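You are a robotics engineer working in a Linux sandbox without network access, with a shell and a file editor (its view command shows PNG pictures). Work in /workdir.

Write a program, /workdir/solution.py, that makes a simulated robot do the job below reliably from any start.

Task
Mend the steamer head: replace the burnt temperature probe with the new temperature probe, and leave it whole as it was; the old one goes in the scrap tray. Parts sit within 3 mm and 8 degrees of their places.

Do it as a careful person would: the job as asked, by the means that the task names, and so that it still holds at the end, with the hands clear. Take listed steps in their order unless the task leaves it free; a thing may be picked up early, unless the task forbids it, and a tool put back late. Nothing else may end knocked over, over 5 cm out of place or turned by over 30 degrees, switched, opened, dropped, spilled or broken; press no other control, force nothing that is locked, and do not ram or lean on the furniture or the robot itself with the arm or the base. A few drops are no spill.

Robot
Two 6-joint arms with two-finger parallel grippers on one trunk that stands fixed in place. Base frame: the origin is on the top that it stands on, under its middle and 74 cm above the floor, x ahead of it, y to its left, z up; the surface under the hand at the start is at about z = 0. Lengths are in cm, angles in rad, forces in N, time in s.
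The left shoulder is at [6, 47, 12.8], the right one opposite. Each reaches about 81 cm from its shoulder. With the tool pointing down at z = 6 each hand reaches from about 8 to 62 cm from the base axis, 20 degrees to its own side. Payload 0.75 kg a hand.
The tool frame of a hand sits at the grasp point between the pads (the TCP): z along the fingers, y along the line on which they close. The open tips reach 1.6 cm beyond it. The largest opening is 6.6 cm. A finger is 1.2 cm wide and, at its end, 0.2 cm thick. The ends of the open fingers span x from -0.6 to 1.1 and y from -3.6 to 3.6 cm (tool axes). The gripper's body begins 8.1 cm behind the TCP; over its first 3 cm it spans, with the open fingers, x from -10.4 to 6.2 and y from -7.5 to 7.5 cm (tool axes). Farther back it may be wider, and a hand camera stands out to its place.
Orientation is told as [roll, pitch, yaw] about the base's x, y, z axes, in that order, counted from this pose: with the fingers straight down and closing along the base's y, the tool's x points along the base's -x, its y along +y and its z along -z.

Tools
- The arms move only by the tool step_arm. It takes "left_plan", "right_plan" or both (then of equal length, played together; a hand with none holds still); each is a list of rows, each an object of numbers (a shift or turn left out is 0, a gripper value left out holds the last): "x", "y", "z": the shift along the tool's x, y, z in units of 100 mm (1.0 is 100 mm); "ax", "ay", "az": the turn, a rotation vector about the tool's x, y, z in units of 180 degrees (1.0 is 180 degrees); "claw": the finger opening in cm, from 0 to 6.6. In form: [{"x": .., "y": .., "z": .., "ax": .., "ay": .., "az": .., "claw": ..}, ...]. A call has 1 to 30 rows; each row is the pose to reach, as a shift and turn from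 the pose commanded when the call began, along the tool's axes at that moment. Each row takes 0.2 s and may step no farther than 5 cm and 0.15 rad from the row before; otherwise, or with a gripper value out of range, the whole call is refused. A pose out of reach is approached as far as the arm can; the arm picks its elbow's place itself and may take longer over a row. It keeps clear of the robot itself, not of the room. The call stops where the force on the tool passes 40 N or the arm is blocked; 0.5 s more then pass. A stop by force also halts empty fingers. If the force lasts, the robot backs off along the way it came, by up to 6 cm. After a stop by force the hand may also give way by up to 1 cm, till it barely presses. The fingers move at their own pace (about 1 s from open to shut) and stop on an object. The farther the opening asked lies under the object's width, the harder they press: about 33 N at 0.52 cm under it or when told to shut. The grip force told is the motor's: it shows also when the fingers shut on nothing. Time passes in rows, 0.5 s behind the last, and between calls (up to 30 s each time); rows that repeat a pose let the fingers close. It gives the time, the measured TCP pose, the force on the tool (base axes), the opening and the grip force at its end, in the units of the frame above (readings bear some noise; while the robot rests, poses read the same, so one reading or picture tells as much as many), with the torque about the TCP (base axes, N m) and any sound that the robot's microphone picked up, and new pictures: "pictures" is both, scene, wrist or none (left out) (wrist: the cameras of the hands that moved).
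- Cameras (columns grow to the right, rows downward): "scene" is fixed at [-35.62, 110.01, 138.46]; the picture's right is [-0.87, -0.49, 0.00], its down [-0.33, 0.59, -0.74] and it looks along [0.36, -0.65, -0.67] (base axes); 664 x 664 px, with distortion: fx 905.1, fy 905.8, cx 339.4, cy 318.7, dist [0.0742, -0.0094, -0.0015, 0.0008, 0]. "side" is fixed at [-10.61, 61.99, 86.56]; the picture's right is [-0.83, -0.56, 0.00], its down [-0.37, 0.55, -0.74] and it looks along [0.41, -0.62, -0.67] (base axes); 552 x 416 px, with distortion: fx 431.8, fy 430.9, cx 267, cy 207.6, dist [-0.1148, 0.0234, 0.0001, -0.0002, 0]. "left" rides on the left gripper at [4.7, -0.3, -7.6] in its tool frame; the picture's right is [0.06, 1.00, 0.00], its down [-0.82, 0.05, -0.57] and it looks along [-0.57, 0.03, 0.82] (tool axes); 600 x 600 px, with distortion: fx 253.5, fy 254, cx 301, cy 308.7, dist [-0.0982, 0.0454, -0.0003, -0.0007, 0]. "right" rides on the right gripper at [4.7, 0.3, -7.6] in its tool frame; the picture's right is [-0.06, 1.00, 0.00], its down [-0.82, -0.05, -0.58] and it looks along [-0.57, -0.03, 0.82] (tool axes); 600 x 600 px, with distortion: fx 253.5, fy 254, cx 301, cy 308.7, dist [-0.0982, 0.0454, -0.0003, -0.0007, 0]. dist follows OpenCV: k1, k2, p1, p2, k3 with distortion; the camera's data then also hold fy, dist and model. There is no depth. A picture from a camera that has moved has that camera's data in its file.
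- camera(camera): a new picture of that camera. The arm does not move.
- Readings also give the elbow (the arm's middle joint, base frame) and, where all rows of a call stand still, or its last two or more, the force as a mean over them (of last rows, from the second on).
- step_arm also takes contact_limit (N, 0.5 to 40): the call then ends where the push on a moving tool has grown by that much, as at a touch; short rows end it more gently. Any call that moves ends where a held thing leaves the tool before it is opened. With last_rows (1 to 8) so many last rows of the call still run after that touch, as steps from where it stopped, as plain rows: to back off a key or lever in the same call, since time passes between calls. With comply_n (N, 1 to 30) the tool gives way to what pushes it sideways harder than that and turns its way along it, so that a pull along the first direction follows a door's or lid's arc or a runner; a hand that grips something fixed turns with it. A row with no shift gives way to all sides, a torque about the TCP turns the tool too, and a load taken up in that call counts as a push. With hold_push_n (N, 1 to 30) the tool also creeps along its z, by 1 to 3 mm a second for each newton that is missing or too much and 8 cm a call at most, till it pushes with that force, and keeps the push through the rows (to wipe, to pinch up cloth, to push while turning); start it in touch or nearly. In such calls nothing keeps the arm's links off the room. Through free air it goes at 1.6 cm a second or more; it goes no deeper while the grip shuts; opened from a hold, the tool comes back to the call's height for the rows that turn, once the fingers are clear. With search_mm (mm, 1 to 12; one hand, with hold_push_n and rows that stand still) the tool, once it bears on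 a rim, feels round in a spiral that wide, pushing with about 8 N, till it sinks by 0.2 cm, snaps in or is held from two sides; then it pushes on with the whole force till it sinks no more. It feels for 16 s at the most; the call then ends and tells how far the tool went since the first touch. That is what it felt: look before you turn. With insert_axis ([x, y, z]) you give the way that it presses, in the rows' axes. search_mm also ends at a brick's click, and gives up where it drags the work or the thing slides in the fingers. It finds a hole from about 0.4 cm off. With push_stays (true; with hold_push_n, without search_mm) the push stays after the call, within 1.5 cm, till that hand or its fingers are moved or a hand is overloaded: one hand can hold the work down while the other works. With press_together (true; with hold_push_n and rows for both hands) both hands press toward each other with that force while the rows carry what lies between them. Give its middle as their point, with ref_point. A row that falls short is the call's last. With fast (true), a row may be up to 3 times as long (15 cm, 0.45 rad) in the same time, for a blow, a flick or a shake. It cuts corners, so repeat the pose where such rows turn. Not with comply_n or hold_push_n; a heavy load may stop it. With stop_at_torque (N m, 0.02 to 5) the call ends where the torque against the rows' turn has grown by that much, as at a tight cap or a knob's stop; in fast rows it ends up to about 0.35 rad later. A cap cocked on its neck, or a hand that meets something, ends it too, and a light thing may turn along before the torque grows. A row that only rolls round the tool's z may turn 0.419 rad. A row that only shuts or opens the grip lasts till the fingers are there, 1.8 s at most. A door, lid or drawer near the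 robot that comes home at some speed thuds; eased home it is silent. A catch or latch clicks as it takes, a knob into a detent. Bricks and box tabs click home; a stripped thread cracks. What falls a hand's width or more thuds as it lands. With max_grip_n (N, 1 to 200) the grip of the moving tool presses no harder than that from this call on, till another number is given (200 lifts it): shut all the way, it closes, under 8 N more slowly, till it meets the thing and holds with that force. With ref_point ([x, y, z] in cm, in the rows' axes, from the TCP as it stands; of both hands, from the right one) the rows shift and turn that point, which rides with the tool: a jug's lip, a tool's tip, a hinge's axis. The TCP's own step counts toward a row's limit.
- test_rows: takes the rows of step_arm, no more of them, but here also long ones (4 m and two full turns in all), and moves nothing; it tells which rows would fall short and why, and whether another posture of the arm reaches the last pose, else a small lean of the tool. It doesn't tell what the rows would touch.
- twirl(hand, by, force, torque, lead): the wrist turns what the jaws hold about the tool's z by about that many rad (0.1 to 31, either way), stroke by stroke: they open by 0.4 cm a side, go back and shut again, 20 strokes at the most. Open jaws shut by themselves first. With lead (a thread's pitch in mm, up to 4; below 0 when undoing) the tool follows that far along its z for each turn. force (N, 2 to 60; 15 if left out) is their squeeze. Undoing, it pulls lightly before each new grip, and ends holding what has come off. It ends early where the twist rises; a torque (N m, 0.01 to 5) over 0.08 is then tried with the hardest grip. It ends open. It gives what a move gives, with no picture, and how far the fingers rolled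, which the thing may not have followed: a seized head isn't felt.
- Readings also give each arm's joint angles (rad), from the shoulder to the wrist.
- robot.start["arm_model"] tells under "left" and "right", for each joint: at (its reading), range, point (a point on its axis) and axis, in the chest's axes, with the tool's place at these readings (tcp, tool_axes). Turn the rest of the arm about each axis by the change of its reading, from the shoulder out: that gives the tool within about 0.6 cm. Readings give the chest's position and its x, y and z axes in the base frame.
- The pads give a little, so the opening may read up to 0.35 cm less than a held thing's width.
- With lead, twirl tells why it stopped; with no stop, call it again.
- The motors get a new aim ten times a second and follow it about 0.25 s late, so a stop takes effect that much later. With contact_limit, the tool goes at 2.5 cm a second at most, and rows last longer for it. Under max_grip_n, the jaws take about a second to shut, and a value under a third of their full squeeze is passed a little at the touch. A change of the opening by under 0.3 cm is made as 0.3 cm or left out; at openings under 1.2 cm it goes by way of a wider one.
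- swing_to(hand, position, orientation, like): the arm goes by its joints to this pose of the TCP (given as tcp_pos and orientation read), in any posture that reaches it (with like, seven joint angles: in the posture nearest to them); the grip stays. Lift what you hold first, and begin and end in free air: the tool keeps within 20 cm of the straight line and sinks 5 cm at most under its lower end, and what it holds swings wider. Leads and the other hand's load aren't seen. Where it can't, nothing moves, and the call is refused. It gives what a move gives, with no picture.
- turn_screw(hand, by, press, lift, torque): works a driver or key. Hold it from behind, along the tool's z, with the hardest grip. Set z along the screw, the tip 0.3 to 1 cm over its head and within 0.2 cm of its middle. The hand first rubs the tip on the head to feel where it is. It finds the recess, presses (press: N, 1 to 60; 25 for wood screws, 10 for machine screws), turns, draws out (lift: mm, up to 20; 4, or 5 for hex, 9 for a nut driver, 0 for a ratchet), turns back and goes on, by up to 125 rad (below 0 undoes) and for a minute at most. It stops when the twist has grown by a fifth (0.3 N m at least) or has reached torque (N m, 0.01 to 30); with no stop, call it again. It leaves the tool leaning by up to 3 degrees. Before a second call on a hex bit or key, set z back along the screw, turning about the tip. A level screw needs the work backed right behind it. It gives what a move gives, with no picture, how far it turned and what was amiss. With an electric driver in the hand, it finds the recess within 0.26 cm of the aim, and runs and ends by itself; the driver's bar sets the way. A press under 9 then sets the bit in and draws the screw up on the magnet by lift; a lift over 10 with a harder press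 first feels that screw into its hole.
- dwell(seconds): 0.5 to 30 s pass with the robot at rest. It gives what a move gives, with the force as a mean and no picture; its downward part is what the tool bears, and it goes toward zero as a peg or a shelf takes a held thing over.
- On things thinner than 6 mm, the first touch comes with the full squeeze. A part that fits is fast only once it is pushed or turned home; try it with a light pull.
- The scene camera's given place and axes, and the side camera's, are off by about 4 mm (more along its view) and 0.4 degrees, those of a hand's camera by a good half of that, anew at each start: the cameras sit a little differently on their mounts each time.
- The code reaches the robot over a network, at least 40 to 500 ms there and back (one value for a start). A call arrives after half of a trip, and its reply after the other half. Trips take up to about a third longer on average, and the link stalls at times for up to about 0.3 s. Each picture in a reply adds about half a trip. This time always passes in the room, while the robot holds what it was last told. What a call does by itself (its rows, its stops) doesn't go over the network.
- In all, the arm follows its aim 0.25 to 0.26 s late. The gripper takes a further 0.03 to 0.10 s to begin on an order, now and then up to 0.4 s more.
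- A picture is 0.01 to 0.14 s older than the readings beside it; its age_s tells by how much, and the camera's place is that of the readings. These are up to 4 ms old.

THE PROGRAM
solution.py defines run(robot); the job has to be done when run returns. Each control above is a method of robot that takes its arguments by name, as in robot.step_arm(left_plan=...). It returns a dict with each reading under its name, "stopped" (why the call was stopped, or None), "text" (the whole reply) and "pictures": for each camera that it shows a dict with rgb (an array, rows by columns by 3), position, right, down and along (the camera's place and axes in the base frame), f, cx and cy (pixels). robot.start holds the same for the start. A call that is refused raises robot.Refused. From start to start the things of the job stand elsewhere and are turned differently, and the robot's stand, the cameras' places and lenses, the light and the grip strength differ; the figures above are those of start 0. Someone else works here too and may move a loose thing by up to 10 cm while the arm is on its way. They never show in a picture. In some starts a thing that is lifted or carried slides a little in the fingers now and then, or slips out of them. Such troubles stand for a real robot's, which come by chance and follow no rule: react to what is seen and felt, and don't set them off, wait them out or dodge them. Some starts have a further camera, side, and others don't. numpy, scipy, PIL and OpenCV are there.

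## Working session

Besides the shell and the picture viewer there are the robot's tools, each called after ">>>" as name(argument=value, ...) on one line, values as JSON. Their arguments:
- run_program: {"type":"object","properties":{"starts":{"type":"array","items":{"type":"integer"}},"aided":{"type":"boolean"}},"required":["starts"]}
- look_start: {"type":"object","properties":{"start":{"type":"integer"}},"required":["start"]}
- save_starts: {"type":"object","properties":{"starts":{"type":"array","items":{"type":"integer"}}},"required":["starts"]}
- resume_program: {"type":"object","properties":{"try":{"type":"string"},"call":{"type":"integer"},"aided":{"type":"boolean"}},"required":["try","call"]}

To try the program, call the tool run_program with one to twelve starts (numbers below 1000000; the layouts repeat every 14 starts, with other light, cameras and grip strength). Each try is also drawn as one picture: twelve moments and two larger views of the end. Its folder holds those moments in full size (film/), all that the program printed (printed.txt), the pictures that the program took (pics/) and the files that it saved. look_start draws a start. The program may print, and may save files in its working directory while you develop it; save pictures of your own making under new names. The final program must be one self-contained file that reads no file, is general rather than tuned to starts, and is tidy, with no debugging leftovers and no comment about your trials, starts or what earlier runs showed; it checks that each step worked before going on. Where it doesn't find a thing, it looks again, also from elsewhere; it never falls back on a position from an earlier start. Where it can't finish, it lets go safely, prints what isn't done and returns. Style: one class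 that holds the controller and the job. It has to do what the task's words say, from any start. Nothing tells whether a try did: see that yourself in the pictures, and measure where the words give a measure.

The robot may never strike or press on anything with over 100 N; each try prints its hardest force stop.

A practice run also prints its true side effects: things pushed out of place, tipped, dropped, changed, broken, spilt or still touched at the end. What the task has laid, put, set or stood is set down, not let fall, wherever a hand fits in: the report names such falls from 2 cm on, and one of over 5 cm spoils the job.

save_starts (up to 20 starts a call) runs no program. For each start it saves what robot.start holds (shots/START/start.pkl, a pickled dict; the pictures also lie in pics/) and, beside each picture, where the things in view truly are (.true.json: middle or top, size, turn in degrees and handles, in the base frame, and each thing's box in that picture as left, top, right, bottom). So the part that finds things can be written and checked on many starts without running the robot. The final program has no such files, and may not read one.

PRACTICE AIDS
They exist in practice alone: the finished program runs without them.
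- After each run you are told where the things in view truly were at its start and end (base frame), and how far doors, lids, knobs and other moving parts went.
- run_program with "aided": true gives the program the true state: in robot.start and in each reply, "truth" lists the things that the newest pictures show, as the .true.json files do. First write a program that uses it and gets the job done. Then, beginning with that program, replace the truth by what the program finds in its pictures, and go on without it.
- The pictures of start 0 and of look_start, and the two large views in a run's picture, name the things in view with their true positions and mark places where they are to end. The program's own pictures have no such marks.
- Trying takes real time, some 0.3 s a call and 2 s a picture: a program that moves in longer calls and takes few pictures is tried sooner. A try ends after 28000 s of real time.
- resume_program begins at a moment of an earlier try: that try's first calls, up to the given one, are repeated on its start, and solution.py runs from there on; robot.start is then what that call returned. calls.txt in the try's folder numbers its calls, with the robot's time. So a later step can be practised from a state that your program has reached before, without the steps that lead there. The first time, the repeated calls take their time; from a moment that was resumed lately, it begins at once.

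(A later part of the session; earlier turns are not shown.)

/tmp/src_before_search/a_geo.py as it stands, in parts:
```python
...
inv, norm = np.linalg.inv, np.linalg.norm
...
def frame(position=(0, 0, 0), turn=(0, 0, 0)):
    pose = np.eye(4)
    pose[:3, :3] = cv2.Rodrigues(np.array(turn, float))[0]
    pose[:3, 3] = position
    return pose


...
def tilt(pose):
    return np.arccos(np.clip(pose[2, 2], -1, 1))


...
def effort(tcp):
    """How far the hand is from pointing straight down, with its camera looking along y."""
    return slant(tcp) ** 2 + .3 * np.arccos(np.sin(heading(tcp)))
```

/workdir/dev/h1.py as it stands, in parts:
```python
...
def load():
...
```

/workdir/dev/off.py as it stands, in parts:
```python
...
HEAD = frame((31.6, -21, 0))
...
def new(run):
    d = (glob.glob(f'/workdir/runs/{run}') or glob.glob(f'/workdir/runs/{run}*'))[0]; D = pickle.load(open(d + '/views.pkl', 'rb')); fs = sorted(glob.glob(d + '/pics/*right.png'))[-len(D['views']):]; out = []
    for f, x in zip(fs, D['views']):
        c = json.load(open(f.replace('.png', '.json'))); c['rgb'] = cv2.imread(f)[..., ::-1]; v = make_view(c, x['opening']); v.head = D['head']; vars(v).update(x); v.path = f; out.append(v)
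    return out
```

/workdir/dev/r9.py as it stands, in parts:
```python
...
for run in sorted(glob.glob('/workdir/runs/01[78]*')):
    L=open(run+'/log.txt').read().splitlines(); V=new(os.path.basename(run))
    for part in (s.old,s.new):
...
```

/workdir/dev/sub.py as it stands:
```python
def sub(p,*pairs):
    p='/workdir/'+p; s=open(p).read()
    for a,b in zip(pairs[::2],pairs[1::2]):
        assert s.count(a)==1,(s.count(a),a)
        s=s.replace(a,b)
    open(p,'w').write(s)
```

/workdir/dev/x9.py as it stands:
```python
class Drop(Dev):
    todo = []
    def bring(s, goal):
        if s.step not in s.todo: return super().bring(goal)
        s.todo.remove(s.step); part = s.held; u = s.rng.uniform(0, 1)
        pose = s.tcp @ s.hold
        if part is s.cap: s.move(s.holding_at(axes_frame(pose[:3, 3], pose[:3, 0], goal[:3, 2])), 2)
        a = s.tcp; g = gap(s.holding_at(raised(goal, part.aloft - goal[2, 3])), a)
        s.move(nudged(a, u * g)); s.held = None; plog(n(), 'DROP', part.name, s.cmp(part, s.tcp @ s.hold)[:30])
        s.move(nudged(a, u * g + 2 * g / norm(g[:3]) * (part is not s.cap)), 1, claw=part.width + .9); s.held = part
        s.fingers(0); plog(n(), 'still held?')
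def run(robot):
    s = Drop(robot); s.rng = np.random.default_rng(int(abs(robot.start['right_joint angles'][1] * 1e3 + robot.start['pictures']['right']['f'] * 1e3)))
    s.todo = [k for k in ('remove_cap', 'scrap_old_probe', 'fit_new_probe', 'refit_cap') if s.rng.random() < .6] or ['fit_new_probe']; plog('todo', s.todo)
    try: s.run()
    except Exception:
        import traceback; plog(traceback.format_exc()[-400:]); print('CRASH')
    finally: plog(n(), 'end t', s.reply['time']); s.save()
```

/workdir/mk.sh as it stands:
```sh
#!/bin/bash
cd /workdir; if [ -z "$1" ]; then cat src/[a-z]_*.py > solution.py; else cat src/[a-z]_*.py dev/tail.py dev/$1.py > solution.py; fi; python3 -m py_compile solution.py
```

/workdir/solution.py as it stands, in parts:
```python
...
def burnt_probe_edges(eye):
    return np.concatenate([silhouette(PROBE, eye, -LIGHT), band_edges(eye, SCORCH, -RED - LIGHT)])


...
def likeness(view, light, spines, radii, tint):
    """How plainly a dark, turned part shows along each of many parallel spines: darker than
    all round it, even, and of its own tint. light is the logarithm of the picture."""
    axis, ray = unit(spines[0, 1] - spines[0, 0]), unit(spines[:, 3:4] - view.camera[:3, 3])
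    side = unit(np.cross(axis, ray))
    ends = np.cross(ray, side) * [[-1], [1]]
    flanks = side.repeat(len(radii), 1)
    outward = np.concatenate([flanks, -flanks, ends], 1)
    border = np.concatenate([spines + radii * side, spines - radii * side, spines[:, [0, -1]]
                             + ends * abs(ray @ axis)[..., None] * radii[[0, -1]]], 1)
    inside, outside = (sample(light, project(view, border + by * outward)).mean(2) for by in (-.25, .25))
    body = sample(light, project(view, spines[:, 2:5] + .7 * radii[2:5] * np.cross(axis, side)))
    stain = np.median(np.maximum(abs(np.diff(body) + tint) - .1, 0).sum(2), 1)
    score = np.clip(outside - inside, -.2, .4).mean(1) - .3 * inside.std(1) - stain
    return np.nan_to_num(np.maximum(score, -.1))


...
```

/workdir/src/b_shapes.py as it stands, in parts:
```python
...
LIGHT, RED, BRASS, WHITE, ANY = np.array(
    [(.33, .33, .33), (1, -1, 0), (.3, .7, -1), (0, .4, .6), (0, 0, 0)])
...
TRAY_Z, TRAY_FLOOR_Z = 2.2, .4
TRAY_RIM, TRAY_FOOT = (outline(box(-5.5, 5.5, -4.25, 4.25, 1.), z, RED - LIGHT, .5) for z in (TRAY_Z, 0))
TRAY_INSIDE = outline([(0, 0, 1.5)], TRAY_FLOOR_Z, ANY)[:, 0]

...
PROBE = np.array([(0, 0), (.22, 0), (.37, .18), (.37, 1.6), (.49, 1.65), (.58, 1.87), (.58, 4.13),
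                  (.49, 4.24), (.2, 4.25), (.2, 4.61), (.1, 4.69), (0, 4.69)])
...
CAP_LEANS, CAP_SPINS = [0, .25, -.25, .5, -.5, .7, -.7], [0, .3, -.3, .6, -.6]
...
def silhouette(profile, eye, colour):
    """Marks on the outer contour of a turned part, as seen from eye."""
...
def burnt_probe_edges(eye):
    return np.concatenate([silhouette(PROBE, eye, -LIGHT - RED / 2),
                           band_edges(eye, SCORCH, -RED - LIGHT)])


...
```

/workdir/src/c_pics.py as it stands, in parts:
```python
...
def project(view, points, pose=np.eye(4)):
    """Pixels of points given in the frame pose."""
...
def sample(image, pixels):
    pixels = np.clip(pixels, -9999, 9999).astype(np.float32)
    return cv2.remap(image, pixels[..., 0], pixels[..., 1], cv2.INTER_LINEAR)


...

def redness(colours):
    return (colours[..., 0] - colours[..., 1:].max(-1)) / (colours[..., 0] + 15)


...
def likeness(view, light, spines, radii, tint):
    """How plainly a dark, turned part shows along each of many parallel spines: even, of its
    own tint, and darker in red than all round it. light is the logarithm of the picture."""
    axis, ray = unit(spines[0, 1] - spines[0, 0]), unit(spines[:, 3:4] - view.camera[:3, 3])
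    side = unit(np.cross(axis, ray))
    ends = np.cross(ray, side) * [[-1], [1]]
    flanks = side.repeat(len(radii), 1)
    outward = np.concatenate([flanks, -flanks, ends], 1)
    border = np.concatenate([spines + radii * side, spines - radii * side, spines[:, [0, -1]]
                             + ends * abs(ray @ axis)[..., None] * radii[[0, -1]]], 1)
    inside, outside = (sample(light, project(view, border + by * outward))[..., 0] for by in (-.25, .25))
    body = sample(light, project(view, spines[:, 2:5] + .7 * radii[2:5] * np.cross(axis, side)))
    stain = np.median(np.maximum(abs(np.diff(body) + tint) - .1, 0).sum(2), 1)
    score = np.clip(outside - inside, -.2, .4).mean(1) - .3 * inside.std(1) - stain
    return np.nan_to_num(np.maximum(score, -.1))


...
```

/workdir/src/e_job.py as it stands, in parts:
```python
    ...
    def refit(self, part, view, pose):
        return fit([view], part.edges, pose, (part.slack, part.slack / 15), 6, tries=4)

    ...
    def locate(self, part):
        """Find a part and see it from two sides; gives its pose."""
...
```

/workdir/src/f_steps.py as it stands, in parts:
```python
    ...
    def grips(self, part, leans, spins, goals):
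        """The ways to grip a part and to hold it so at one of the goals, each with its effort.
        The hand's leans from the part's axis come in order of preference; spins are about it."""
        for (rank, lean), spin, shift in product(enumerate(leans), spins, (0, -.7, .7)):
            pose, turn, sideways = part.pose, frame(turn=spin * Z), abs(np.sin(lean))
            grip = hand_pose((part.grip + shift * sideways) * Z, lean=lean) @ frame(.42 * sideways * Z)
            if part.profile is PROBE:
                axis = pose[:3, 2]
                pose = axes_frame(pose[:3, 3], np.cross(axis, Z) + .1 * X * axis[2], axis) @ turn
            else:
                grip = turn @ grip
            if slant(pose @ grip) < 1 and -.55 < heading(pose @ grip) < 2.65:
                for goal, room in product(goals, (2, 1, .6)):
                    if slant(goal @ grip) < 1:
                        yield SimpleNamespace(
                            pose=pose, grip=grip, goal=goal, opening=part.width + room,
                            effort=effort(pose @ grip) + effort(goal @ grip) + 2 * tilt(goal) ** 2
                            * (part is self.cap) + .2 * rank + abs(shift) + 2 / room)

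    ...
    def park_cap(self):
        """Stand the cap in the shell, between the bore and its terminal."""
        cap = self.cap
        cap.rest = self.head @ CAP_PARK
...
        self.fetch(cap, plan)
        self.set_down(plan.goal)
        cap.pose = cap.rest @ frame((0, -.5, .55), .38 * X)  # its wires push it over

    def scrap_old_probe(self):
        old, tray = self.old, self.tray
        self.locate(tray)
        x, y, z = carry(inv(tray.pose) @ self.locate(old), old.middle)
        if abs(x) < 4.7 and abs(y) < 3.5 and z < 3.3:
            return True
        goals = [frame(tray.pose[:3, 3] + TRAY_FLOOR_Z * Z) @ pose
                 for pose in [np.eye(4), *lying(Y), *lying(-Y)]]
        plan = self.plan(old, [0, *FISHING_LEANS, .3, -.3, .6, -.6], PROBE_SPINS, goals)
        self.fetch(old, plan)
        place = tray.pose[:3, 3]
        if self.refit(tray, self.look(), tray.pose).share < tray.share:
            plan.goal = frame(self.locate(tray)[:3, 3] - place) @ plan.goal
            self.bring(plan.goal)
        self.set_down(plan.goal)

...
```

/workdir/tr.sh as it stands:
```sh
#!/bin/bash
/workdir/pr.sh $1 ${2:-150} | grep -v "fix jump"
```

View /tmp/m.png

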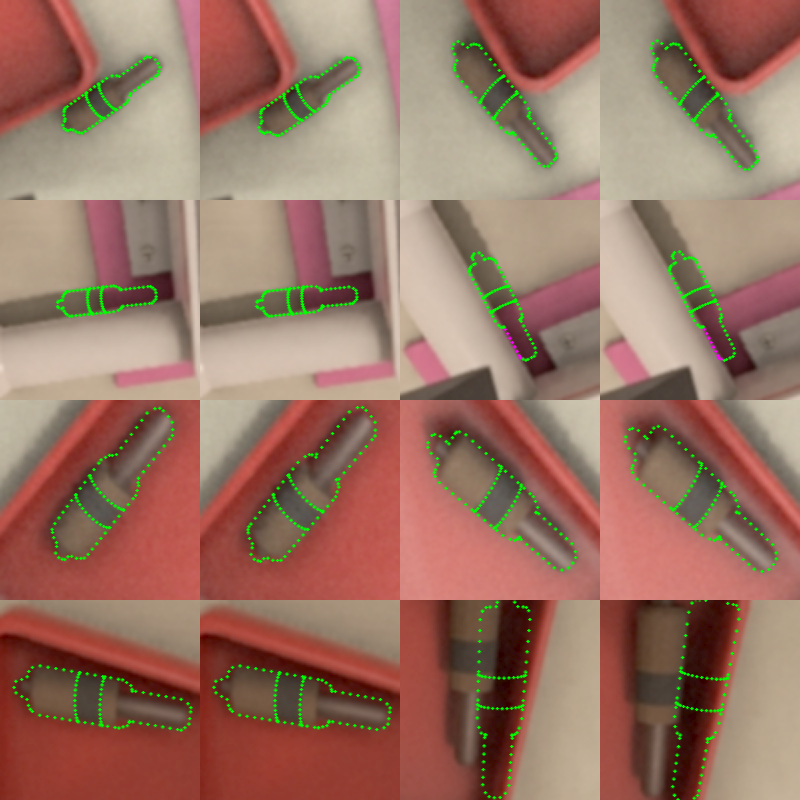

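```bash
cd /workdir && python3 - <<'EOF'
import sys; sys.path.insert(0,'dev')
from sub import sub
sub('src/c_pics.py', "by * outward))[..., 0] for by", "by * outward)).mean(2) for by", "even, of its\n    own tint, and darker in red than all round it.", "even, of its\n    own tint, and darker than all round it.",
"def redness(colours):", '''def scrap_area(view, tray):
    """How many square cm of the tray's opening show something darker than it, and not red."""
    red, green, _ = sample(view.image, project(view, TRAY_OPENING, tray)[None])[0].T
    free = sample(view.free, project(view, TRAY_OPENING, tray)[None])[0] > 0
    return .01 * np.sum(free & (green > .66 * red) & (red < .85 * np.median(red)))


def redness(colours):''')
sub('src/b_shapes.py', "silhouette(PROBE, eye, -LIGHT - RED / 2),\n                           band_edges", "silhouette(PROBE, eye, -LIGHT), band_edges",
"TRAY_INSIDE = ", "TRAY_OPENING = np.array(list(product(np.arange(-4.9, 5, .1), np.arange(-3.7, 3.8, .1), [TRAY_Z])))\nTRAY_INSIDE = ")
sub('src/f_steps.py', """effort=effort(pose @ grip) + effort(goal @ grip) + 2 * tilt(goal) ** 2
                            * (part is self.cap) + .2 * rank + abs(shift) + 2 / room)""", """effort=effort(pose @ grip) + effort(goal @ grip) + .2 * rank + abs(shift) + 2 / room)""",
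'''        """Stand the cap in the shell, between the bore and its terminal."""
''','''        """Stand the cap in the shell between the bore and its terminal. If it has fallen over,
        it can only be raised part of the way in one grip."""
''',
'''        goals = [cap.rest @ frame(1.48 * np.sin(angle) * Z, angle * X) for angle in (0, .2, .4, .8)]
        plan = self.plan(cap, [*CAP_LEANS, 1.1, .9, 1.3, 1.6], CAP_SPINS, goals)
''','''        leans, angles = ([1.3, 1.1, 1.6, .9], [.8]) if tilt(cap.pose) > 1.3 else (CAP_LEANS, [0, .2, .4])
        goals = [cap.rest @ frame(1.48 * np.sin(angle) * Z, angle * X) for angle in angles]
        plan = self.plan(cap, leans, CAP_SPINS, goals)
''')
EOF
cd dev; cat > r11.py <<'EOF'
from k8 import *
import k1
s=k1.s; R={}
for run in sorted(glob.glob('/workdir/runs/01[579]*')):
    L=open(run+'/log.txt').read().splitlines(); V=new(os.path.basename(run)); out=[]
    for k,l in enumerate([l for l in L if 'confirm scrap tray ok' in l][:2]):
        n=int(l.split()[0]); W=[v for v in V if v.n<=n][-2:]; p=np.array(l.split('] [')[1].split(']')[0].split(),float); yaw=np.radians(float(l.split('yaw')[1].split()[0])+90)
        hint=W[0].head@inv(HEAD)@frame(p-1.1*Z,yaw*Z)
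        out+=[scrap_area(v,s.refit(s.tray,v,hint).pose) for v in W]
    print(run[-11:].replace('_start','.'),np.array(out),end=' | ')
c=[c for c in C if c.run=='41' and c.name[0]=='b'][0]; print([scrap_area(v,s.refit(s.tray,v,pickle.load(open('/tmp/tray41.pkl','rb'))).pose) for v in c.views])
EOF
python3 r11.py
```

```text
/015.0 [0.   0.   0.99 0.84] | 015.10 [0.   0.   1.14 0.86] | 015.13 [0.   0.   0.83 0.74] | 015.18 [0.   0.   1.18 0.8 ] | 015.19 [0.   0.   1.09 0.91] | 015.20 [0.   0.   1.4  0.78] | 017.18 [0.   0.   1.11 0.8 ] | 017.27 [] | 017.28 [0.   0.   0.84 0.71] | 017.29 [0.   0.   0.71 0.59] | 017.30 [0.   0.   0.81 0.63] | 017.31 [0.   0.   1.   0.75] | 017.32 [0.   0.   1.07 0.82] | 017.33 [0.   0.   1.34 1.  ] | 017.34 [0.   0.   1.75 1.15] | 017.35 [0.   0.   0.9  0.67] | 017.36 [0.   0.   1.25 0.89] | 017.37 [0.   0.   0.19 0.24] | 019.38 [0.   0.   1.04 0.78] | 019.39 [0.   0.   2.77 2.94] | 019.40 [0.   0.   1.35 1.42] | 019.41 [0.   0.   1.08 0.91] | 019.42 [0.   0.   1.11 0.97] | 019.43 [0. 0. 0. 0.] | [np.float64(0.75), np.float64(0.52), np.float64(0.38)]
```

```bash
cd /workdir && python3 - <<'EOF'
import sys; sys.path.insert(0,'dev')
from sub import sub
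sub('src/f_steps.py', '''        self.locate(tray)
        x, y, z = carry''', '''        self.locate(tray)
        if old.pose is not old.home and all(scrap_area(view, self.refit(tray, view, tray.pose).pose) > .3
                                            for view in self.album[-2:]):
            return True
        x, y, z = carry''')
sub('dev/x9.py', "if s.rng.random() < .6]", "if s.rng.random() < .65]", "s.rng.uniform(0, 1)", "s.rng.uniform(0, .9)")
EOF
./mk.sh x9; cat > dl.sh <<'EOF'
#!/bin/bash
# dl.sh 020_start38 [lines]: the log from the first drop on
/workdir/tr.sh $1 ${3:-170} | grep -A200 -m1 DROP | grep -v "lowered\|hold \|pressed\|====\|scrap tray ok\|cover ok" | head -${2:-40} | sed 's/temperature //; s/confirm //; s/contact //; s/  */ /g; s/true@[0-9]*//'
EOF
chmod +x dl.sh
```

```text
(no output)
```

>>> run_program(starts=[38,39,40,41,42,44], aided=true)

```text
start 38: the program ran to its end; ended at 2014 s after 683 calls; force stops 0; side effects: none; picture: runs/020_start38/film.png
truly, at the start (base frame, cm): new temperature probe middle [37.4, 0.1, 2.4], turned 154.0 degrees; head cover middle [31.6, -20.7, 6.7], turned -90.0 degrees; head scrap top [23.3, -44.0, 0.4], turned -100.0 degrees; machine base middle [35.1, 45.0, 2.3], turned -90.0 degrees; wiring chart middle [63.5, 45.0, 13.3], turned -90.0 degrees; red lead middle [36.9, 24.5, 0.3]; red plug middle [28.0, 26.6, 0.7], turned 90.0 degrees; red plug middle [28.0, 22.4, 0.7], turned 90.0 degrees; scrap tray middle [23.3, -44.0, 1.1], turned -100.0 degrees; green plug middle [28.0, 18.1, 0.7], turned 90.0 degrees; green lead middle [36.9, 16.0, 0.3]; green plug middle [28.0, 13.9, 0.7], turned 90.0 degrees; steamer head leaflet middle [56.7, -14.5, 13.3], turned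 -82.0 degrees
truly, at the end (base frame, cm): new temperature probe middle [31.6, -21.0, 3.8], turned 150.0 degrees; contact cap middle [33.5, -19.0, 2.8], turned 52.0 degrees; head cover middle [15.3, -18.3, 2.2], turned -90.0 degrees; burnt temperature probe middle [23.6, -43.9, 2.8], turned 149.0 degrees; head scrap top [23.4, -44.0, 0.4], turned -100.0 degrees; red probe wire middle [31.3, -18.1, 3.1]; brown probe wire middle [34.1, -17.6, 3.8]; machine base middle [35.1, 45.0, 2.3], turned -90.0 degrees; probe holder middle [22.8, 3.3, 1.2], turned -66.0 degrees; wiring chart middle [63.5, 45.0, 13.3], turned -90.0 degrees; steamer head leaflet middle [56.7, -14.5, 13.3], turned -82.0 degrees; red lead middle [36.9, 24.5, 0.3]; red plug middle [28.0, 26.6, 0.7], turned 90.0 degrees; scrap tray middle [23.4, -44.0, 1.1], turned -100.0 degrees; green plug middle [28.0, 13.9, 0.7], turned 90.0 degrees; red plug middle [28.0, 22.4, 0.7], turned 90.0 degrees
On the way to pull off the contact cap: a part slipped out of the fingers.
On the way to press on the contact cap: a part slipped out of the fingers.
On the way to press on the contact cap: the contact cap was not gripped.
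On the way to press on the contact cap: the contact cap was not found.
On the way to press on the contact cap: the contact cap was not found.
On the way to press on the contact cap: the contact cap was not found.
On the way to press on the contact cap: the contact cap was not found.
Not done: press on the contact cap; press on the cover

start 39: the program ran to its end; ended at 744 s after 350 calls; force stops 0; side effects: none; picture: runs/020_start39/film.png
truly, at the start (base frame, cm): new temperature probe middle [27.1, -2.0, 2.4], turned -112.0 degrees; head cover middle [31.6, -20.7, 6.7], turned -90.0 degrees; head scrap top [25.2, -42.8, 0.4], turned -78.0 degrees; machine base middle [35.1, 45.0, 2.3], turned -90.0 degrees; wiring chart middle [63.5, 45.0, 13.3], turned -90.0 degrees; red lead middle [36.9, 24.6, 0.3]; red plug middle [28.0, 26.6, 0.7], turned 90.0 degrees; red plug middle [28.0, 22.4, 0.7], turned 90.0 degrees; scrap tray middle [25.2, -42.8, 1.1], turned -78.0 degrees; green plug middle [28.0, 18.1, 0.7], turned 90.0 degrees; green lead middle [36.9, 16.0, 0.3]; green plug middle [28.0, 13.9, 0.7], turned 90.0 degrees
truly, at the end (base frame, cm): new temperature probe middle [31.6, -21.0, 3.8], turned -62.0 degrees; head cover middle [31.6, -20.7, 6.7], turned -90.0 degrees; burnt temperature probe middle [25.3, -43.0, 2.8], turned -107.0 degrees; head scrap top [25.3, -42.8, 0.4], turned -78.0 degrees; machine base middle [35.1, 45.0, 2.3], turned -90.0 degrees; wiring chart middle [63.5, 45.0, 13.3], turned -90.0 degrees; probe holder middle [35.0, 1.0, 1.2], turned -124.0 degrees; scrap tray middle [25.3, -42.8, 1.1], turned -78.0 degrees; steamer head leaflet middle [58.7, -12.1, 13.3], turned -101.0 degrees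; red lead middle [36.9, 24.6, 0.3]; red plug middle [28.0, 26.6, 0.7], turned 90.0 degrees; red plug middle [28.0, 22.4, 0.7], turned 90.0 degrees; green plug middle [28.0, 18.1, 0.7], turned 90.0 degrees; green lead middle [36.9, 16.0, 0.3]; green plug middle [28.0, 13.9, 0.7], turned 90.0 degrees
On the way to put the burnt probe in the scrap tray: a part slipped out of the fingers.
On the way to put the burnt probe in the scrap tray: the burnt probe is not where it was.
On the way to put in the new probe: a part slipped out of the fingers.
On the way to press on the contact cap: a part slipped out of the fingers.
The head is mended.

start 40: the program ran to its end; ended at 1105 s after 532 calls; force stops 0; side effects: none; picture: runs/020_start40/film.png
truly, at the start (base frame, cm): new temperature probe middle [26.8, 8.5, 2.4], turned -172.0 degrees; head cover middle [31.6, -20.7, 6.7], turned -90.0 degrees; head scrap top [32.9, -46.4, 0.4], turned -50.0 degrees; machine base middle [35.1, 45.0, 2.3], turned -90.0 degrees; wiring chart middle [63.5, 45.0, 13.3], turned -90.0 degrees; red lead middle [36.9, 24.6, 0.3]; red plug middle [28.0, 26.6, 0.7], turned 90.0 degrees; red plug middle [28.0, 22.4, 0.7], turned 90.0 degrees; green plug middle [28.0, 18.1, 0.7], turned 90.0 degrees; green lead middle [36.9, 16.0, 0.3]; scrap tray middle [32.9, -46.4, 1.1], turned -50.0 degrees; green plug middle [28.0, 13.9, 0.7], turned 90.0 degrees
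truly, at the end (base frame, cm): new temperature probe middle [26.6, -21.7, 1.9], turned -4.0 degrees; contact cap middle [31.8, -17.1, 3.7], turned -92.0 degrees; head cover middle [15.0, -18.8, 2.2], turned -90.0 degrees; burnt temperature probe middle [32.5, -46.8, 1.0], turned 1.0 degrees; head scrap top [32.5, -46.4, 0.4], turned -51.0 degrees; red probe wire middle [29.6, -14.9, 4.3]; brown probe wire middle [33.9, -14.8, 4.1]; machine base middle [35.1, 45.0, 2.3], turned -90.0 degrees; probe holder middle [37.0, -1.9, 1.2], turned -77.0 degrees; wiring chart middle [63.5, 45.0, 13.3], turned -90.0 degrees; red lead middle [36.9, 24.6, 0.3]; scrap tray middle [32.5, -46.4, 1.1], turned -51.0 degrees; red plug middle [28.0, 26.6, 0.7], turned 90.0 degrees; red plug middle [28.0, 22.4, 0.7], turned 90.0 degrees; steamer head leaflet middle [59.1, -9.3, 13.3], turned -85.0 degrees; green plug middle [28.0, 18.1, 0.7], turned 90.0 degrees
On the way to put the burnt probe in the scrap tray: a part slipped out of the fingers.
On the way to put in the new probe: a part slipped out of the fingers.
On the way to put in the new probe: the new probe was not gripped.
On the way to put in the new probe: the new probe was not gripped.
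On the way to put in the new probe: the new probe was not gripped.
On the way to put in the new probe: the new probe was not gripped.
Not done: put in the new probe; press on the contact cap; press on the cover

start 41: the program ran to its end; ended at 509 s after 233 calls; force stops 0; side effects: none; picture: runs/020_start41/film.png
truly, at the start (base frame, cm): new temperature probe middle [35.2, 2.3, 2.4], turned 27.0 degrees; head cover middle [31.6, -20.7, 6.7], turned -90.0 degrees; head scrap top [22.4, -42.5, 0.4], turned -70.0 degrees; machine base middle [35.1, 45.0, 2.3], turned -90.0 degrees; scrap tray middle [22.4, -42.5, 1.1], turned -70.0 degrees; wiring chart middle [63.5, 45.0, 13.3], turned -90.0 degrees; red lead middle [36.9, 24.6, 0.3]; red plug middle [28.0, 26.6, 0.7], turned 90.0 degrees; red plug middle [28.0, 22.4, 0.7], turned 90.0 degrees; steamer head leaflet middle [56.4, -14.8, 13.3], turned -92.0 degrees; green plug middle [28.0, 18.1, 0.7], turned 90.0 degrees; green lead middle [36.9, 16.0, 0.3]
truly, at the end (base frame, cm): new temperature probe middle [36.5, -19.5, 1.9], turned 4.0 degrees; contact cap middle [31.6, -17.3, 3.8], turned -92.0 degrees; head cover middle [15.3, -18.6, 2.2], turned -90.0 degrees; burnt temperature probe middle [22.6, -42.2, 2.8], turned -89.0 degrees; head scrap top [22.6, -42.5, 0.4], turned -70.0 degrees; brown probe wire middle [33.8, -15.0, 4.2]; red probe wire middle [29.5, -14.9, 4.3]; steamer head leaflet middle [56.4, -14.8, 13.3], turned -92.0 degrees; probe holder middle [29.6, 3.5, 1.2], turned -103.0 degrees; machine base middle [35.1, 45.0, 2.3], turned -90.0 degrees; scrap tray middle [22.6, -42.5, 1.1], turned -70.0 degrees; wiring chart middle [63.5, 45.0, 13.3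], turned -90.0 degrees; green plug middle [28.0, 13.9, 0.7], turned 90.0 degrees; red lead middle [36.9, 24.6, 0.3]; red plug middle [28.0, 26.6, 0.7], turned 90.0 degrees; green lead middle [36.9, 16.0, 0.3]
On the way to put in the new probe: a part slipped out of the fingers.
On the way to put in the new probe: the new probe was not gripped.
On the way to put in the new probe: the new probe was not gripped.
On the way to put in the new probe: the new probe was not gripped.
On the way to put in the new probe: the new probe was not gripped.
Not done: put in the new probe; press on the contact cap; press on the cover

start 42: the program ran to its end; ended at 2676 s after 952 calls; force stops 0; side effects: none; picture: runs/020_start42/film.png
truly, at the start (base frame, cm): new temperature probe middle [46.0, -1.9, 2.4], turned 42.0 degrees; head cover middle [31.6, -20.7, 6.7], turned -90.0 degrees; head scrap top [21.7, -42.0, 0.4], turned -96.0 degrees; machine base middle [35.1, 45.0, 2.3], turned -90.0 degrees; wiring chart middle [63.5, 45.0, 13.3], turned -90.0 degrees; red lead middle [36.9, 24.6, 0.3]; red plug middle [28.0, 26.6, 0.7], turned 90.0 degrees; red plug middle [28.0, 22.4, 0.7], turned 90.0 degrees; steamer head leaflet middle [54.9, -32.0, 13.3], turned -96.0 degrees; green plug middle [28.0, 18.1, 0.7], turned 90.0 degrees; green lead middle [36.9, 16.0, 0.3]; scrap tray middle [21.7, -42.0, 1.1], turned -96.0 degrees; green plug middle [28.0, 13.9, 0.7], turned 90.0 degrees
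truly, at the end (base frame, cm): new temperature probe middle [28.4, -20.5, 4.0], turned -83.0 degrees; contact cap middle [31.1, -7.1, 2.4], turned 91.0 degrees; head cover middle [15.1, -18.5, 2.2], turned -90.0 degrees; burnt temperature probe middle [22.1, -41.7, 2.8], turned 115.0 degrees; head scrap top [21.9, -42.0, 0.4], turned -97.0 degrees; red probe wire middle [30.0, -12.4, 3.9]; brown probe wire middle [32.7, -12.3, 4.0]; machine base middle [35.1, 45.0, 2.3], turned -90.0 degrees; probe holder middle [38.4, 1.8, 1.2], turned -105.0 degrees; wiring chart middle [63.5, 45.0, 13.3], turned -90.0 degrees; red lead middle [36.9, 24.6, 0.3]; red plug middle [28.0, 26.6, 0.7], turned 90.0 degrees; scrap tray middle [21.9, -42.0, 1.1], turned -97.0 degrees; steamer head leaflet middle [54.9, -32.0, 13.3], turned -96.0 degrees; green plug middle [28.0, 13.9, 0.7], turned 90.0 degrees; red plug middle [28.0, 22.4, 0.7], turned 90.0 degrees
On the way to pull off the contact cap: a part slipped out of the fingers.
On the way to put in the new probe: a part slipped out of the fingers.
On the way to press on the contact cap: a part slipped out of the fingers.
On the way to press on the contact cap: the contact cap was not found.
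On the way to press on the contact cap: the contact cap was not found.
On the way to press on the contact cap: a part slipped out of the fingers.
On the way to press on the contact cap: the contact cap was not found.
On the way to press on the contact cap: the contact cap was not found.
Not done: press on the contact cap; press on the cover

start 44: the program ran to its end; ended at 748 s after 312 calls; force stops 0; side effects: none; picture: runs/020_start44/film.png
truly, at the start (base frame, cm): new temperature probe middle [21.2, -1.0, 2.4], turned -82.0 degrees; head cover middle [31.6, -20.7, 6.7], turned -90.0 degrees; head scrap top [24.7, -41.6, 0.4], turned -83.0 degrees; machine base middle [35.1, 45.0, 2.3], turned -90.0 degrees; wiring chart middle [63.5, 45.0, 13.3], turned -90.0 degrees; red lead middle [36.9, 24.6, 0.3]; red plug middle [28.0, 26.6, 0.7], turned 90.0 degrees; scrap tray middle [24.7, -41.6, 1.1], turned -83.0 degrees; red plug middle [28.0, 22.4, 0.7], turned 90.0 degrees; steamer head leaflet middle [54.1, -29.1, 13.3], turned -102.0 degrees; green plug middle [28.0, 18.1, 0.7], turned 90.0 degrees; green lead middle [36.9, 16.0, 0.3]; green plug middle [28.0, 13.9, 0.7], turned 90.0 degrees
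truly, at the end (base frame, cm): new temperature probe middle [31.6, -21.0, 3.8], turned -83.0 degrees; head cover middle [31.6, -20.7, 6.7], turned -90.0 degrees; burnt temperature probe middle [25.1, -41.4, 2.8], turned -93.0 degrees; head scrap top [24.8, -41.6, 0.4], turned -83.0 degrees; machine base middle [35.1, 45.0, 2.3], turned -90.0 degrees; steamer head leaflet middle [54.1, -29.1, 13.3], turned -102.0 degrees; wiring chart middle [63.5, 45.0, 13.3], turned -90.0 degrees; scrap tray middle [24.8, -41.6, 1.1], turned -83.0 degrees; probe holder middle [38.2, 2.8, 1.2], turned -55.0 degrees; red lead middle [36.9, 24.6, 0.3]; red plug middle [28.0, 26.6, 0.7], turned 90.0 degrees; red plug middle [28.0, 22.4, 0.7], turned 90.0 degrees; green plug middle [28.0, 18.1, 0.7], turned 90.0 degrees; green lead middle [36.9, 16.0, 0.3]; green plug middle [28.0, 13.9, 0.7], turned 90.0 degrees
On the way to put in the new probe: a part slipped out of the fingers.
On the way to put in the new probe: the new probe was not found.
The head is mended.
```

```bash
cd /workdir && for s in 38 39 40 41 42 44; do echo "== $s"; ./dl.sh 020_start$s 200 | awk '/ NO /{no++; if(no>2) next} !/ NO /{no=0} {print}' | sed 's/tilt /t/; s/yaw /y/g' | head -27 | cut -c1-125; done
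```

```text
== 38
 50 DROP cap [ 31.51 -19.5 8.96] t0 
 52 MISHAP a part slipped out of the fingers
 59 cap NO [0.1, 0.14] [ 31.54 -19.39 4.6 ] t0 y-89 |  [31.6, -21.0, 4.8] 6 -87.0
 63 cap ok [0.69, 0.67] [ 31.59 -20.96 4.8 ] t6 y-87 |  [31.6, -21.0, 4.8] 6 -87.0
 68 taken cap 2.01 slant 0.10 y1.60 [ 31.58 -20.95 4.79] t6 y-87 |  [31.6, -21.0, 4.8] 6 -87.0
 84 cap ok [0.68, 0.53] [ 31.89 -17.32 3.78] t22 y-92 |  [31.9, -17.3, 3.8] 23 -91.0
105 burnt probe ok [0.58, 0.5] [ 31.58 -21. 3.83] t0 y-90 |  [31.6, -21.0, 3.8] 0 148.0
111 taken burnt probe 1.05 slant 0.01 y1.53 [ 31.57 -21.01 3.87] t0 y-91 |  [31.6, -21.0, 3.8] 1 148.0
132 new probe ok [0.63, 0.62] [37.01 0.38 1.87] t0 y-89 |  [37.4, 0.1, 2.4] 0 154.0
141 taken new probe 1.05 slant 0.30 y1.62 [37.03 0.35 2.03] t0 y-86 |  [37.4, 0.2, 2.4] 1 154.0
166 new probe ok [0.69, 0.74] [ 31.65 -20.98 3.79] t0 y-90 |  [31.6, -21.0, 3.8] 0 150.0
172 cap ok [0.66, 0.53] [ 31.88 -17.35 3.79] t22 y-92 |  [31.9, -17.3, 3.8] 23 -91.0
177 taken cap 2.01 slant 0.38 y1.54 [ 31.87 -17.38 3.79] t22 y-92 |  [31.9, -17.3, 3.8] 23 -91.0
181 DROP cap [ 31.73 -17.85 8.87] t0 
183 MISHAP a part slipped out of the fingers
190 cap NO [0.16, 0.2] [ 31.76 -17.8 3.3 ] t0 y-89 |  [33.4, -18.4, 2.8] 98 111.0
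198 cap ok [0.65, 0.59] [ 33.42 -18.43 2.68] t96 y-253 |  [33.4, -18.4, 2.8] 98 111.0
203 MISHAP the cap was not gripped
210 cap NO [0.21, 0.18] [ 33.34 -18.36 2.69] t96 y-255 |  [33.5, -19.0, 2.8] 98 52.0
310 cap NO [0.18, 0.28] [ 37.11 -39.39 2.24] t12 y-142 |  [33.5, -19.0, 2.8] 98 52.0
326 MISHAP the cap was not found
333 cap NO [0.22, 0.21] [ 33.34 -18.36 2.69] t96 y-255 |  [33.5, -19.0, 2.8] 98 52.0
433 cap NO [0.18, 0.24] [ 37. -39.45 2.35] t12 y-142 |  [33.5, -19.0, 2.8] 98 52.0
439 MISHAP the cap was not found
447 cap NO [0.21, 0.19] [ 33.34 -18.36 2.69] t96 y-255 |  [33.5, -19.0, 2.8] 98 52.0
547 cap NO [0.23, 0.25] [ 37.1 -39.34 2.26] t12 y-142 |  [33.5, -19.0, 2.8] 98 52.0
558 MISHAP the cap was not found
== 39
 81 DROP burnt probe [ 27.22 -38.2 8.65] t0 
 83 MISHAP a part slipped out of the fingers
 95 burnt probe NO [0.15, 0.34] [ 26.66 -40.25 2.75] t0 y-89 |  [26.4, -38.0, 2.8] 0 -105.0
111 burnt probe ok [0.5, 0.53] [ 26.97 -38.09 2.46] t1 y-89 |  [26.4, -38.0, 2.8] 0 -105.0
114 MISHAP the burnt probe is not where it was
126 burnt probe ok [0.45, 0.52] [ 26.95 -38.11 2.5 ] t0 y-83 |  [26.4, -38.0, 2.8] 0 -105.0
131 taken burnt probe 1.04 slant 0.01 y1.61 [ 26.91 -38.05 2.58] t0 y-87 |  [26.4, -38.0, 2.8] 0 -105.0
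153 new probe NO [0.37, 0.17] [ 21.19 -48.04 3.62] t88 y-78 |  [27.1, -2.0, 2.4] 0 -112.0
161 new probe ok [0.55, 0.61] [26.75 -1.88 1.81] t1 y-89 |  [27.1, -2.0, 2.4] 0 -112.0
168 taken new probe 1.04 slant 0.31 y1.54 [26.75 -1.88 1.98] t1 y-91 |  [27.1, -2.0, 2.4] 0 -112.0
173 DROP new probe [27.31 -4.48 7.53] t1 yaw
175 MISHAP a part slipped out of the fingers
182 new probe NO [0.2, 0.24] [27.76 -6.33 2.35] t0 y-89 |  [27.9, -4.6, 2.4] 0 -106.0
186 new probe ok [0.52, 0.56] [27.64 -4.56 1.92] t1 y-89 |  [27.9, -4.6, 2.4] 0 -106.0
193 taken new probe 1.06 slant 0.30 y1.53 [27.64 -4.56 2.03] t1 y-91 |  [27.9, -4.6, 2.4] 1 -106.0
215 new probe ok [0.7, 0.7] [ 31.61 -20.93 3.78] t0 y-90 |  [31.6, -20.9, 3.8] 0 -104.0
221 cap ok [0.67, 0.59] [ 31.86 -17.44 3.8 ] t22 y-91 |  [31.9, -17.4, 3.8] 23 -90.0
226 taken cap 2.02 slant 0.39 y1.54 [ 31.87 -17.44 3.78] t22 y-91 |  [31.9, -17.3, 3.8] 23 -91.0
230 DROP cap [ 31.61 -20.09 9.04] t0 
232 MISHAP a part slipped out of the fingers
239 cap NO [0.14, 0.19] [ 31.67 -20.07 5.37] t0 y-89 |  [31.6, -21.1, 5.5] 13 -90.0
243 cap ok [0.68, 0.76] [ 31.56 -21.01 5.4 ] t14 y-90 |  [31.6, -21.1, 5.5] 13 -90.0
248 taken cap 1.93 slant 0.24 y1.55 [ 31.55 -20.98 5.39] t14 y-90 |  [31.7, -20.6, 5.2] 9 -111.0
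268 !! t 590.2 snap None at [ 31.54 -21.77 4.97]
276 cap ok [0.72, 0.71] [ 31.68 -20.81 4.53] t0 y-109 |  [31.7, -20.8, 4.6] 0 -109.0
281 taken cap 2.07 slant 0.01 y1.52 [ 31.67 -20.78 4.49] t0 y-109 |  [31.7, -20.8, 4.6] 0 -109.0
282 !! t 619.6 pop None at [ 31.78 -21.12 5.82]
== 40
 80 DROP burnt probe [ 32.62 -38.34 8.56] t0 
 82 MISHAP a part slipped out of the fingers
 94 burnt probe NO [0.21, 0.18] [ 32.59 -40.32 2.75] t0 y-89 |  [30.5, -35.7, 0.6] 90 -17.0
104 burnt probe ok [0.67, 0.63] [ 30.72 -35.55 0.2 ] t90 y-21 |  [30.5, -35.7, 0.6] 90 -17.0
110 taken burnt probe 1.05 slant 0.00 y1.26 [ 30.67 -35.56 0.41] t90 y73 |  [30.5, -35.7, 0.6] 89 -17.0
135 new probe ok [0.67, 0.64] [26.5 8.57 2.07] t0 y-89 |  [26.8, 8.5, 2.4] 0 -172.0
144 taken new probe 1.05 slant 0.30 y1.61 [26.47 8.54 2.17] t0 y-87 |  [26.8, 8.5, 2.4] 1 -172.0
149 DROP new probe [26.92 4.86 8.01] t1 yaw
151 MISHAP a part slipped out of the fingers
158 new probe NO [0.09, 0.26] [27.34 2.89 2.35] t0 y-89 |  [29.2, 5.3, 0.6] 90 -76.0
164 new probe ok [0.71, 0.77] [29. 5.45 0.09] t91 y-76 |  [29.2, 5.3, 0.6] 90 -76.0
181 taken new probe 1.05 slant 0.32 y0.23 [29.07 5.48 0.13] t91 y14 |  [29.2, 5.3, 0.6] 90 -73.0
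204 new probe ok [0.68, 0.75] [ 15.5 -13.18 2.93] t91 y-158 |  [15.7, -13.2, 3.4] 90 -89.0
215 taken new probe 1.05 slant 0.93 y0.01 [ 15.53 -13.25 3.1 ] t91 y1 |  [15.7, -13.1, 3.4] 90 -89.0
254 new probe NO [0.23, 0.29] [ 31.6 -21. 3.8] t0 y-216 |  [32.5, -20.5, 4.0] 89 45.0
258 new probe NO [0.31, 0.29] [ 31.6 -21. 3.8] t0 y-90 |  [32.5, -20.5, 4.0] 89 45.0
262 new probe ok [0.64, 0.73] [ 32.42 -20.42 3.91] t90 y-132 |  [32.5, -20.5, 4.0] 89 45.0
275 taken new probe 1.03 slant 0.26 y2.40 [ 32.41 -20.43 3.92] t90 y48 |  [32.5, -20.4, 4.0] 90 47.0
294 new probe ok [0.68, 0.79] [ 15.2 -12.9 3.13] t93 y-166 |  [15.5, -12.6, 3.4] 90 91.0
305 taken new probe 1.05 slant 0.95 y-0.00 [ 15.26 -12.98 3.16] t92 y1 |  [15.5, -12.6, 3.4] 90 91.0
328 new probe NO [0.2, 0.25] [ 31.6 -21. 3.8] t0 y-216 |  [35.3, -21.9, 1.9] 90 146.0
332 new probe NO [0.19, 0.22] [ 31.6 -21. 3.8] t0 y-90 |  [35.3, -21.9, 1.9] 90 146.0
338 new probe ok [0.55, 0.67] [ 35.23 -21.97 1.84] t90 y-34 |  [35.3, -21.9, 1.9] 90 146.0
355 taken new probe 1.05 slant 0.26 y0.97 [ 35.25 -21.98 1.84] t90 y-33 |  [35.2, -21.8, 1.9] 90 -33.0
374 new probe ok [0.7, 0.73] [ 16.83 -12.86 3.02] t92 y17 |  [16.9, -12.7, 3.4] 90 -90.0
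386 taken new probe 1.05 slant 0.94 y-0.03 [ 16.87 -12.83 3.16] t92 y-1 |  [16.9, -12.7, 3.4] 90 -91.0
428 new probe NO [0.18, 0.25] [ 31.6 -21. 3.8] t0 y-216 |  [27.1, -21.5, 1.9] 90 12.0
== 41
123 DROP new probe [ 32.09 -17.17 8.81] t0 
125 MISHAP a part slipped out of the fingers
132 new probe NO [0.18, 0.27] [ 31.79 -19.3 3.65] t0 y-91 |  [36.0, -19.7, 1.9] 90 18.0
136 new probe NO [0.22, 0.3] [ 31.6 -21. 3.8] t0 y-90 |  [36.0, -19.7, 1.9] 90 18.0
142 new probe ok [0.74, 0.77] [ 35.97 -19.67 1.84] t92 y-162 |  [36.0, -19.7, 1.9] 90 18.0
159 MISHAP the new probe was not gripped
166 new probe ok [0.74, 0.69] [ 36.42 -19.48 1.87] t91 y10 |  [36.5, -19.5, 1.9] 90 6.0
183 MISHAP the new probe was not gripped
190 new probe ok [0.79, 0.76] [ 36.41 -19.44 1.89] t92 y11 |  [36.5, -19.5, 1.9] 90 4.0
203 MISHAP the new probe was not gripped
210 new probe ok [0.79, 0.75] [ 36.41 -19.45 1.89] t93 y-267 |  [36.5, -19.5, 1.9] 90 4.0
227 MISHAP the new probe was not gripped
233 end t 508.9
== 42
 52 DROP cap [ 31.63 -18.42 9.06] t0 
 54 MISHAP a part slipped out of the fingers
 61 cap NO [0.14, 0.16] [ 31.71 -18.13 3.3 ] t0 y-89 |  [31.6, -21.0, 4.8] 6 -89.0
 67 cap ok [0.72, 0.7] [ 31.6 -20.97 4.81] t6 y-90 |  [31.6, -21.0, 4.8] 6 -89.0
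 74 taken cap 2.0 slant 0.11 y1.56 [ 31.6 -20.96 4.81] t6 y-90 |  [31.6, -21.0, 4.8] 6 -89.0
 91 cap NO [0.19, 0.19] [ 31.6 -17.66 3.78] t22 y-90 |  [31.9, -16.3, 3.5] 9 -89.0
191 cap ok [0.63, 0.66] [ 31.87 -16.32 3.5 ] t10 y-90 |  [31.9, -16.3, 3.5] 9 -89.0
201 burnt probe ok [0.64, 0.52] [ 31.6 -21.06 3.81] t1 y-90 |  [31.6, -21.0, 3.8] 1 121.0
208 taken burnt probe 1.05 slant 0.01 y1.68 [ 31.59 -21.07 3.79] t1 y-83 |  [31.6, -21.0, 3.8] 1 121.0
234 new probe ok [0.73, 0.71] [45.79 -1.76 1.88] t0 y-89 |  [46.0, -1.9, 2.4] 0 42.0
243 taken new probe 1.07 slant 0.29 y1.24 [45.71 -1.73 1.92] t0 y-108 |  [45.9, -1.9, 2.4] 1 42.0
247 DROP new probe [ 33.57 -18.2 8.58] t0 
249 MISHAP a part slipped out of the fingers
256 new probe NO [0.24, 0.27] [ 32.33 -19.86 4.95] t0 y-89 |  [33.6, -18.4, 3.7] 0 50.0
260 new probe NO [0.25, 0.28] [ 31.6 -21. 3.8] t0 y-90 |  [33.6, -18.4, 3.7] 0 50.0
266 new probe ok [0.72, 0.71] [ 33.55 -18.39 3.68] t0 y-89 |  [33.6, -18.4, 3.7] 0 50.0
273 taken new probe 1.05 slant 0.30 y1.86 [ 33.55 -18.39 3.68] t0 y-72 |  [33.6, -18.3, 3.7] 1 50.0
301 new probe ok [0.69, 0.72] [ 31.63 -20.95 3.79] t0 y-90 |  [31.6, -20.9, 3.8] 0 33.0
307 cap ok [0.63, 0.7] [ 31.87 -16.31 3.5 ] t11 y-90 |  [31.9, -16.3, 3.5] 9 -89.0
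314 taken cap 2.0 slant 0.19 y1.57 [ 31.87 -16.34 3.52] t11 y-89 |  [31.8, -16.3, 3.5] 9 -90.0
318 DROP cap [ 31.6 -17.88 8.93] t0 
320 MISHAP a part slipped out of the fingers
327 cap NO [0.2, 0.24] [ 31.6 -17.85 3.3 ] t0 y-89 |  [31.7, -17.6, 2.8] 98 132.0
333 cap NO [0.21, 0.23] [ 31.6 -20.8 4.6] t0 y-90 |  [31.7, -17.6, 2.8] 98 132.0
459 MISHAP the cap was not found
467 cap NO [0.19, 0.25] [ 31.6 -17.85 3.3 ] t0 y-89 |  [31.7, -17.6, 2.8] 98 132.0
473 cap NO [0.2, 0.24] [ 31.6 -20.8 4.6] t0 y-90 |  [31.7, -17.6, 2.8] 98 132.0
== 44
122 DROP new probe [25.28 -9.28 8.7 ] t0 yaw
124 MISHAP a part slipped out of the fingers
131 new probe NO [0.14, 0.19] [ 26.29 -10.98 2.65] t0 y-90 |  [25.6, -9.4, 2.8] 0 -78.0
168 new probe NO [0.14, 0.15] [26.21 -6.26 0.63] t92 y-8 |  [25.6, -9.4, 2.8] 0 -78.0
192 MISHAP the new probe was not found
200 new probe NO [0.14, 0.15] [ 26.29 -10.98 2.65] t0 y-90 |  [25.6, -9.4, 2.8] 0 -78.0
204 new probe ok [0.62, 0.59] [25.02 -9.18 2.13] t1 y-90 |  [25.6, -9.4, 2.8] 0 -78.0
209 taken new probe 1.05 slant 0.28 y1.69 [25.04 -9.22 2.26] t1 y-83 |  [25.4, -9.4, 2.8] 1 -77.0
232 new probe ok [0.67, 0.73] [ 31.62 -21.05 3.79] t0 y-90 |  [31.6, -21.0, 3.8] 0 -84.0
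238 cap ok [0.66, 0.61] [ 31.69 -17.3 3.79] t22 y-91 |  [31.7, -17.2, 3.8] 22 -90.0
243 taken cap 1.99 slant 0.39 y1.57 [ 31.69 -17.33 3.79] t22 y-90 |  [31.6, -17.2, 3.8] 22 -90.0
267 !! t 654.0 snap None at [ 31.93 -21.55 5.14]
275 cap ok [0.77, 0.78] [ 31.61 -20.82 4.57] t0 y-91 |  [31.6, -20.8, 4.6] 0 -91.0
286 taken head cover 1.5 slant 0.00 y1.57 [ 15.01 -18.62 2.13] t0 y-90 |  [15.3, -18.4, 2.2] 0 -90.0
301 !! t 724.2 snap None at [ 31.92 -21.69 7.93]
312 end t 747.6
```

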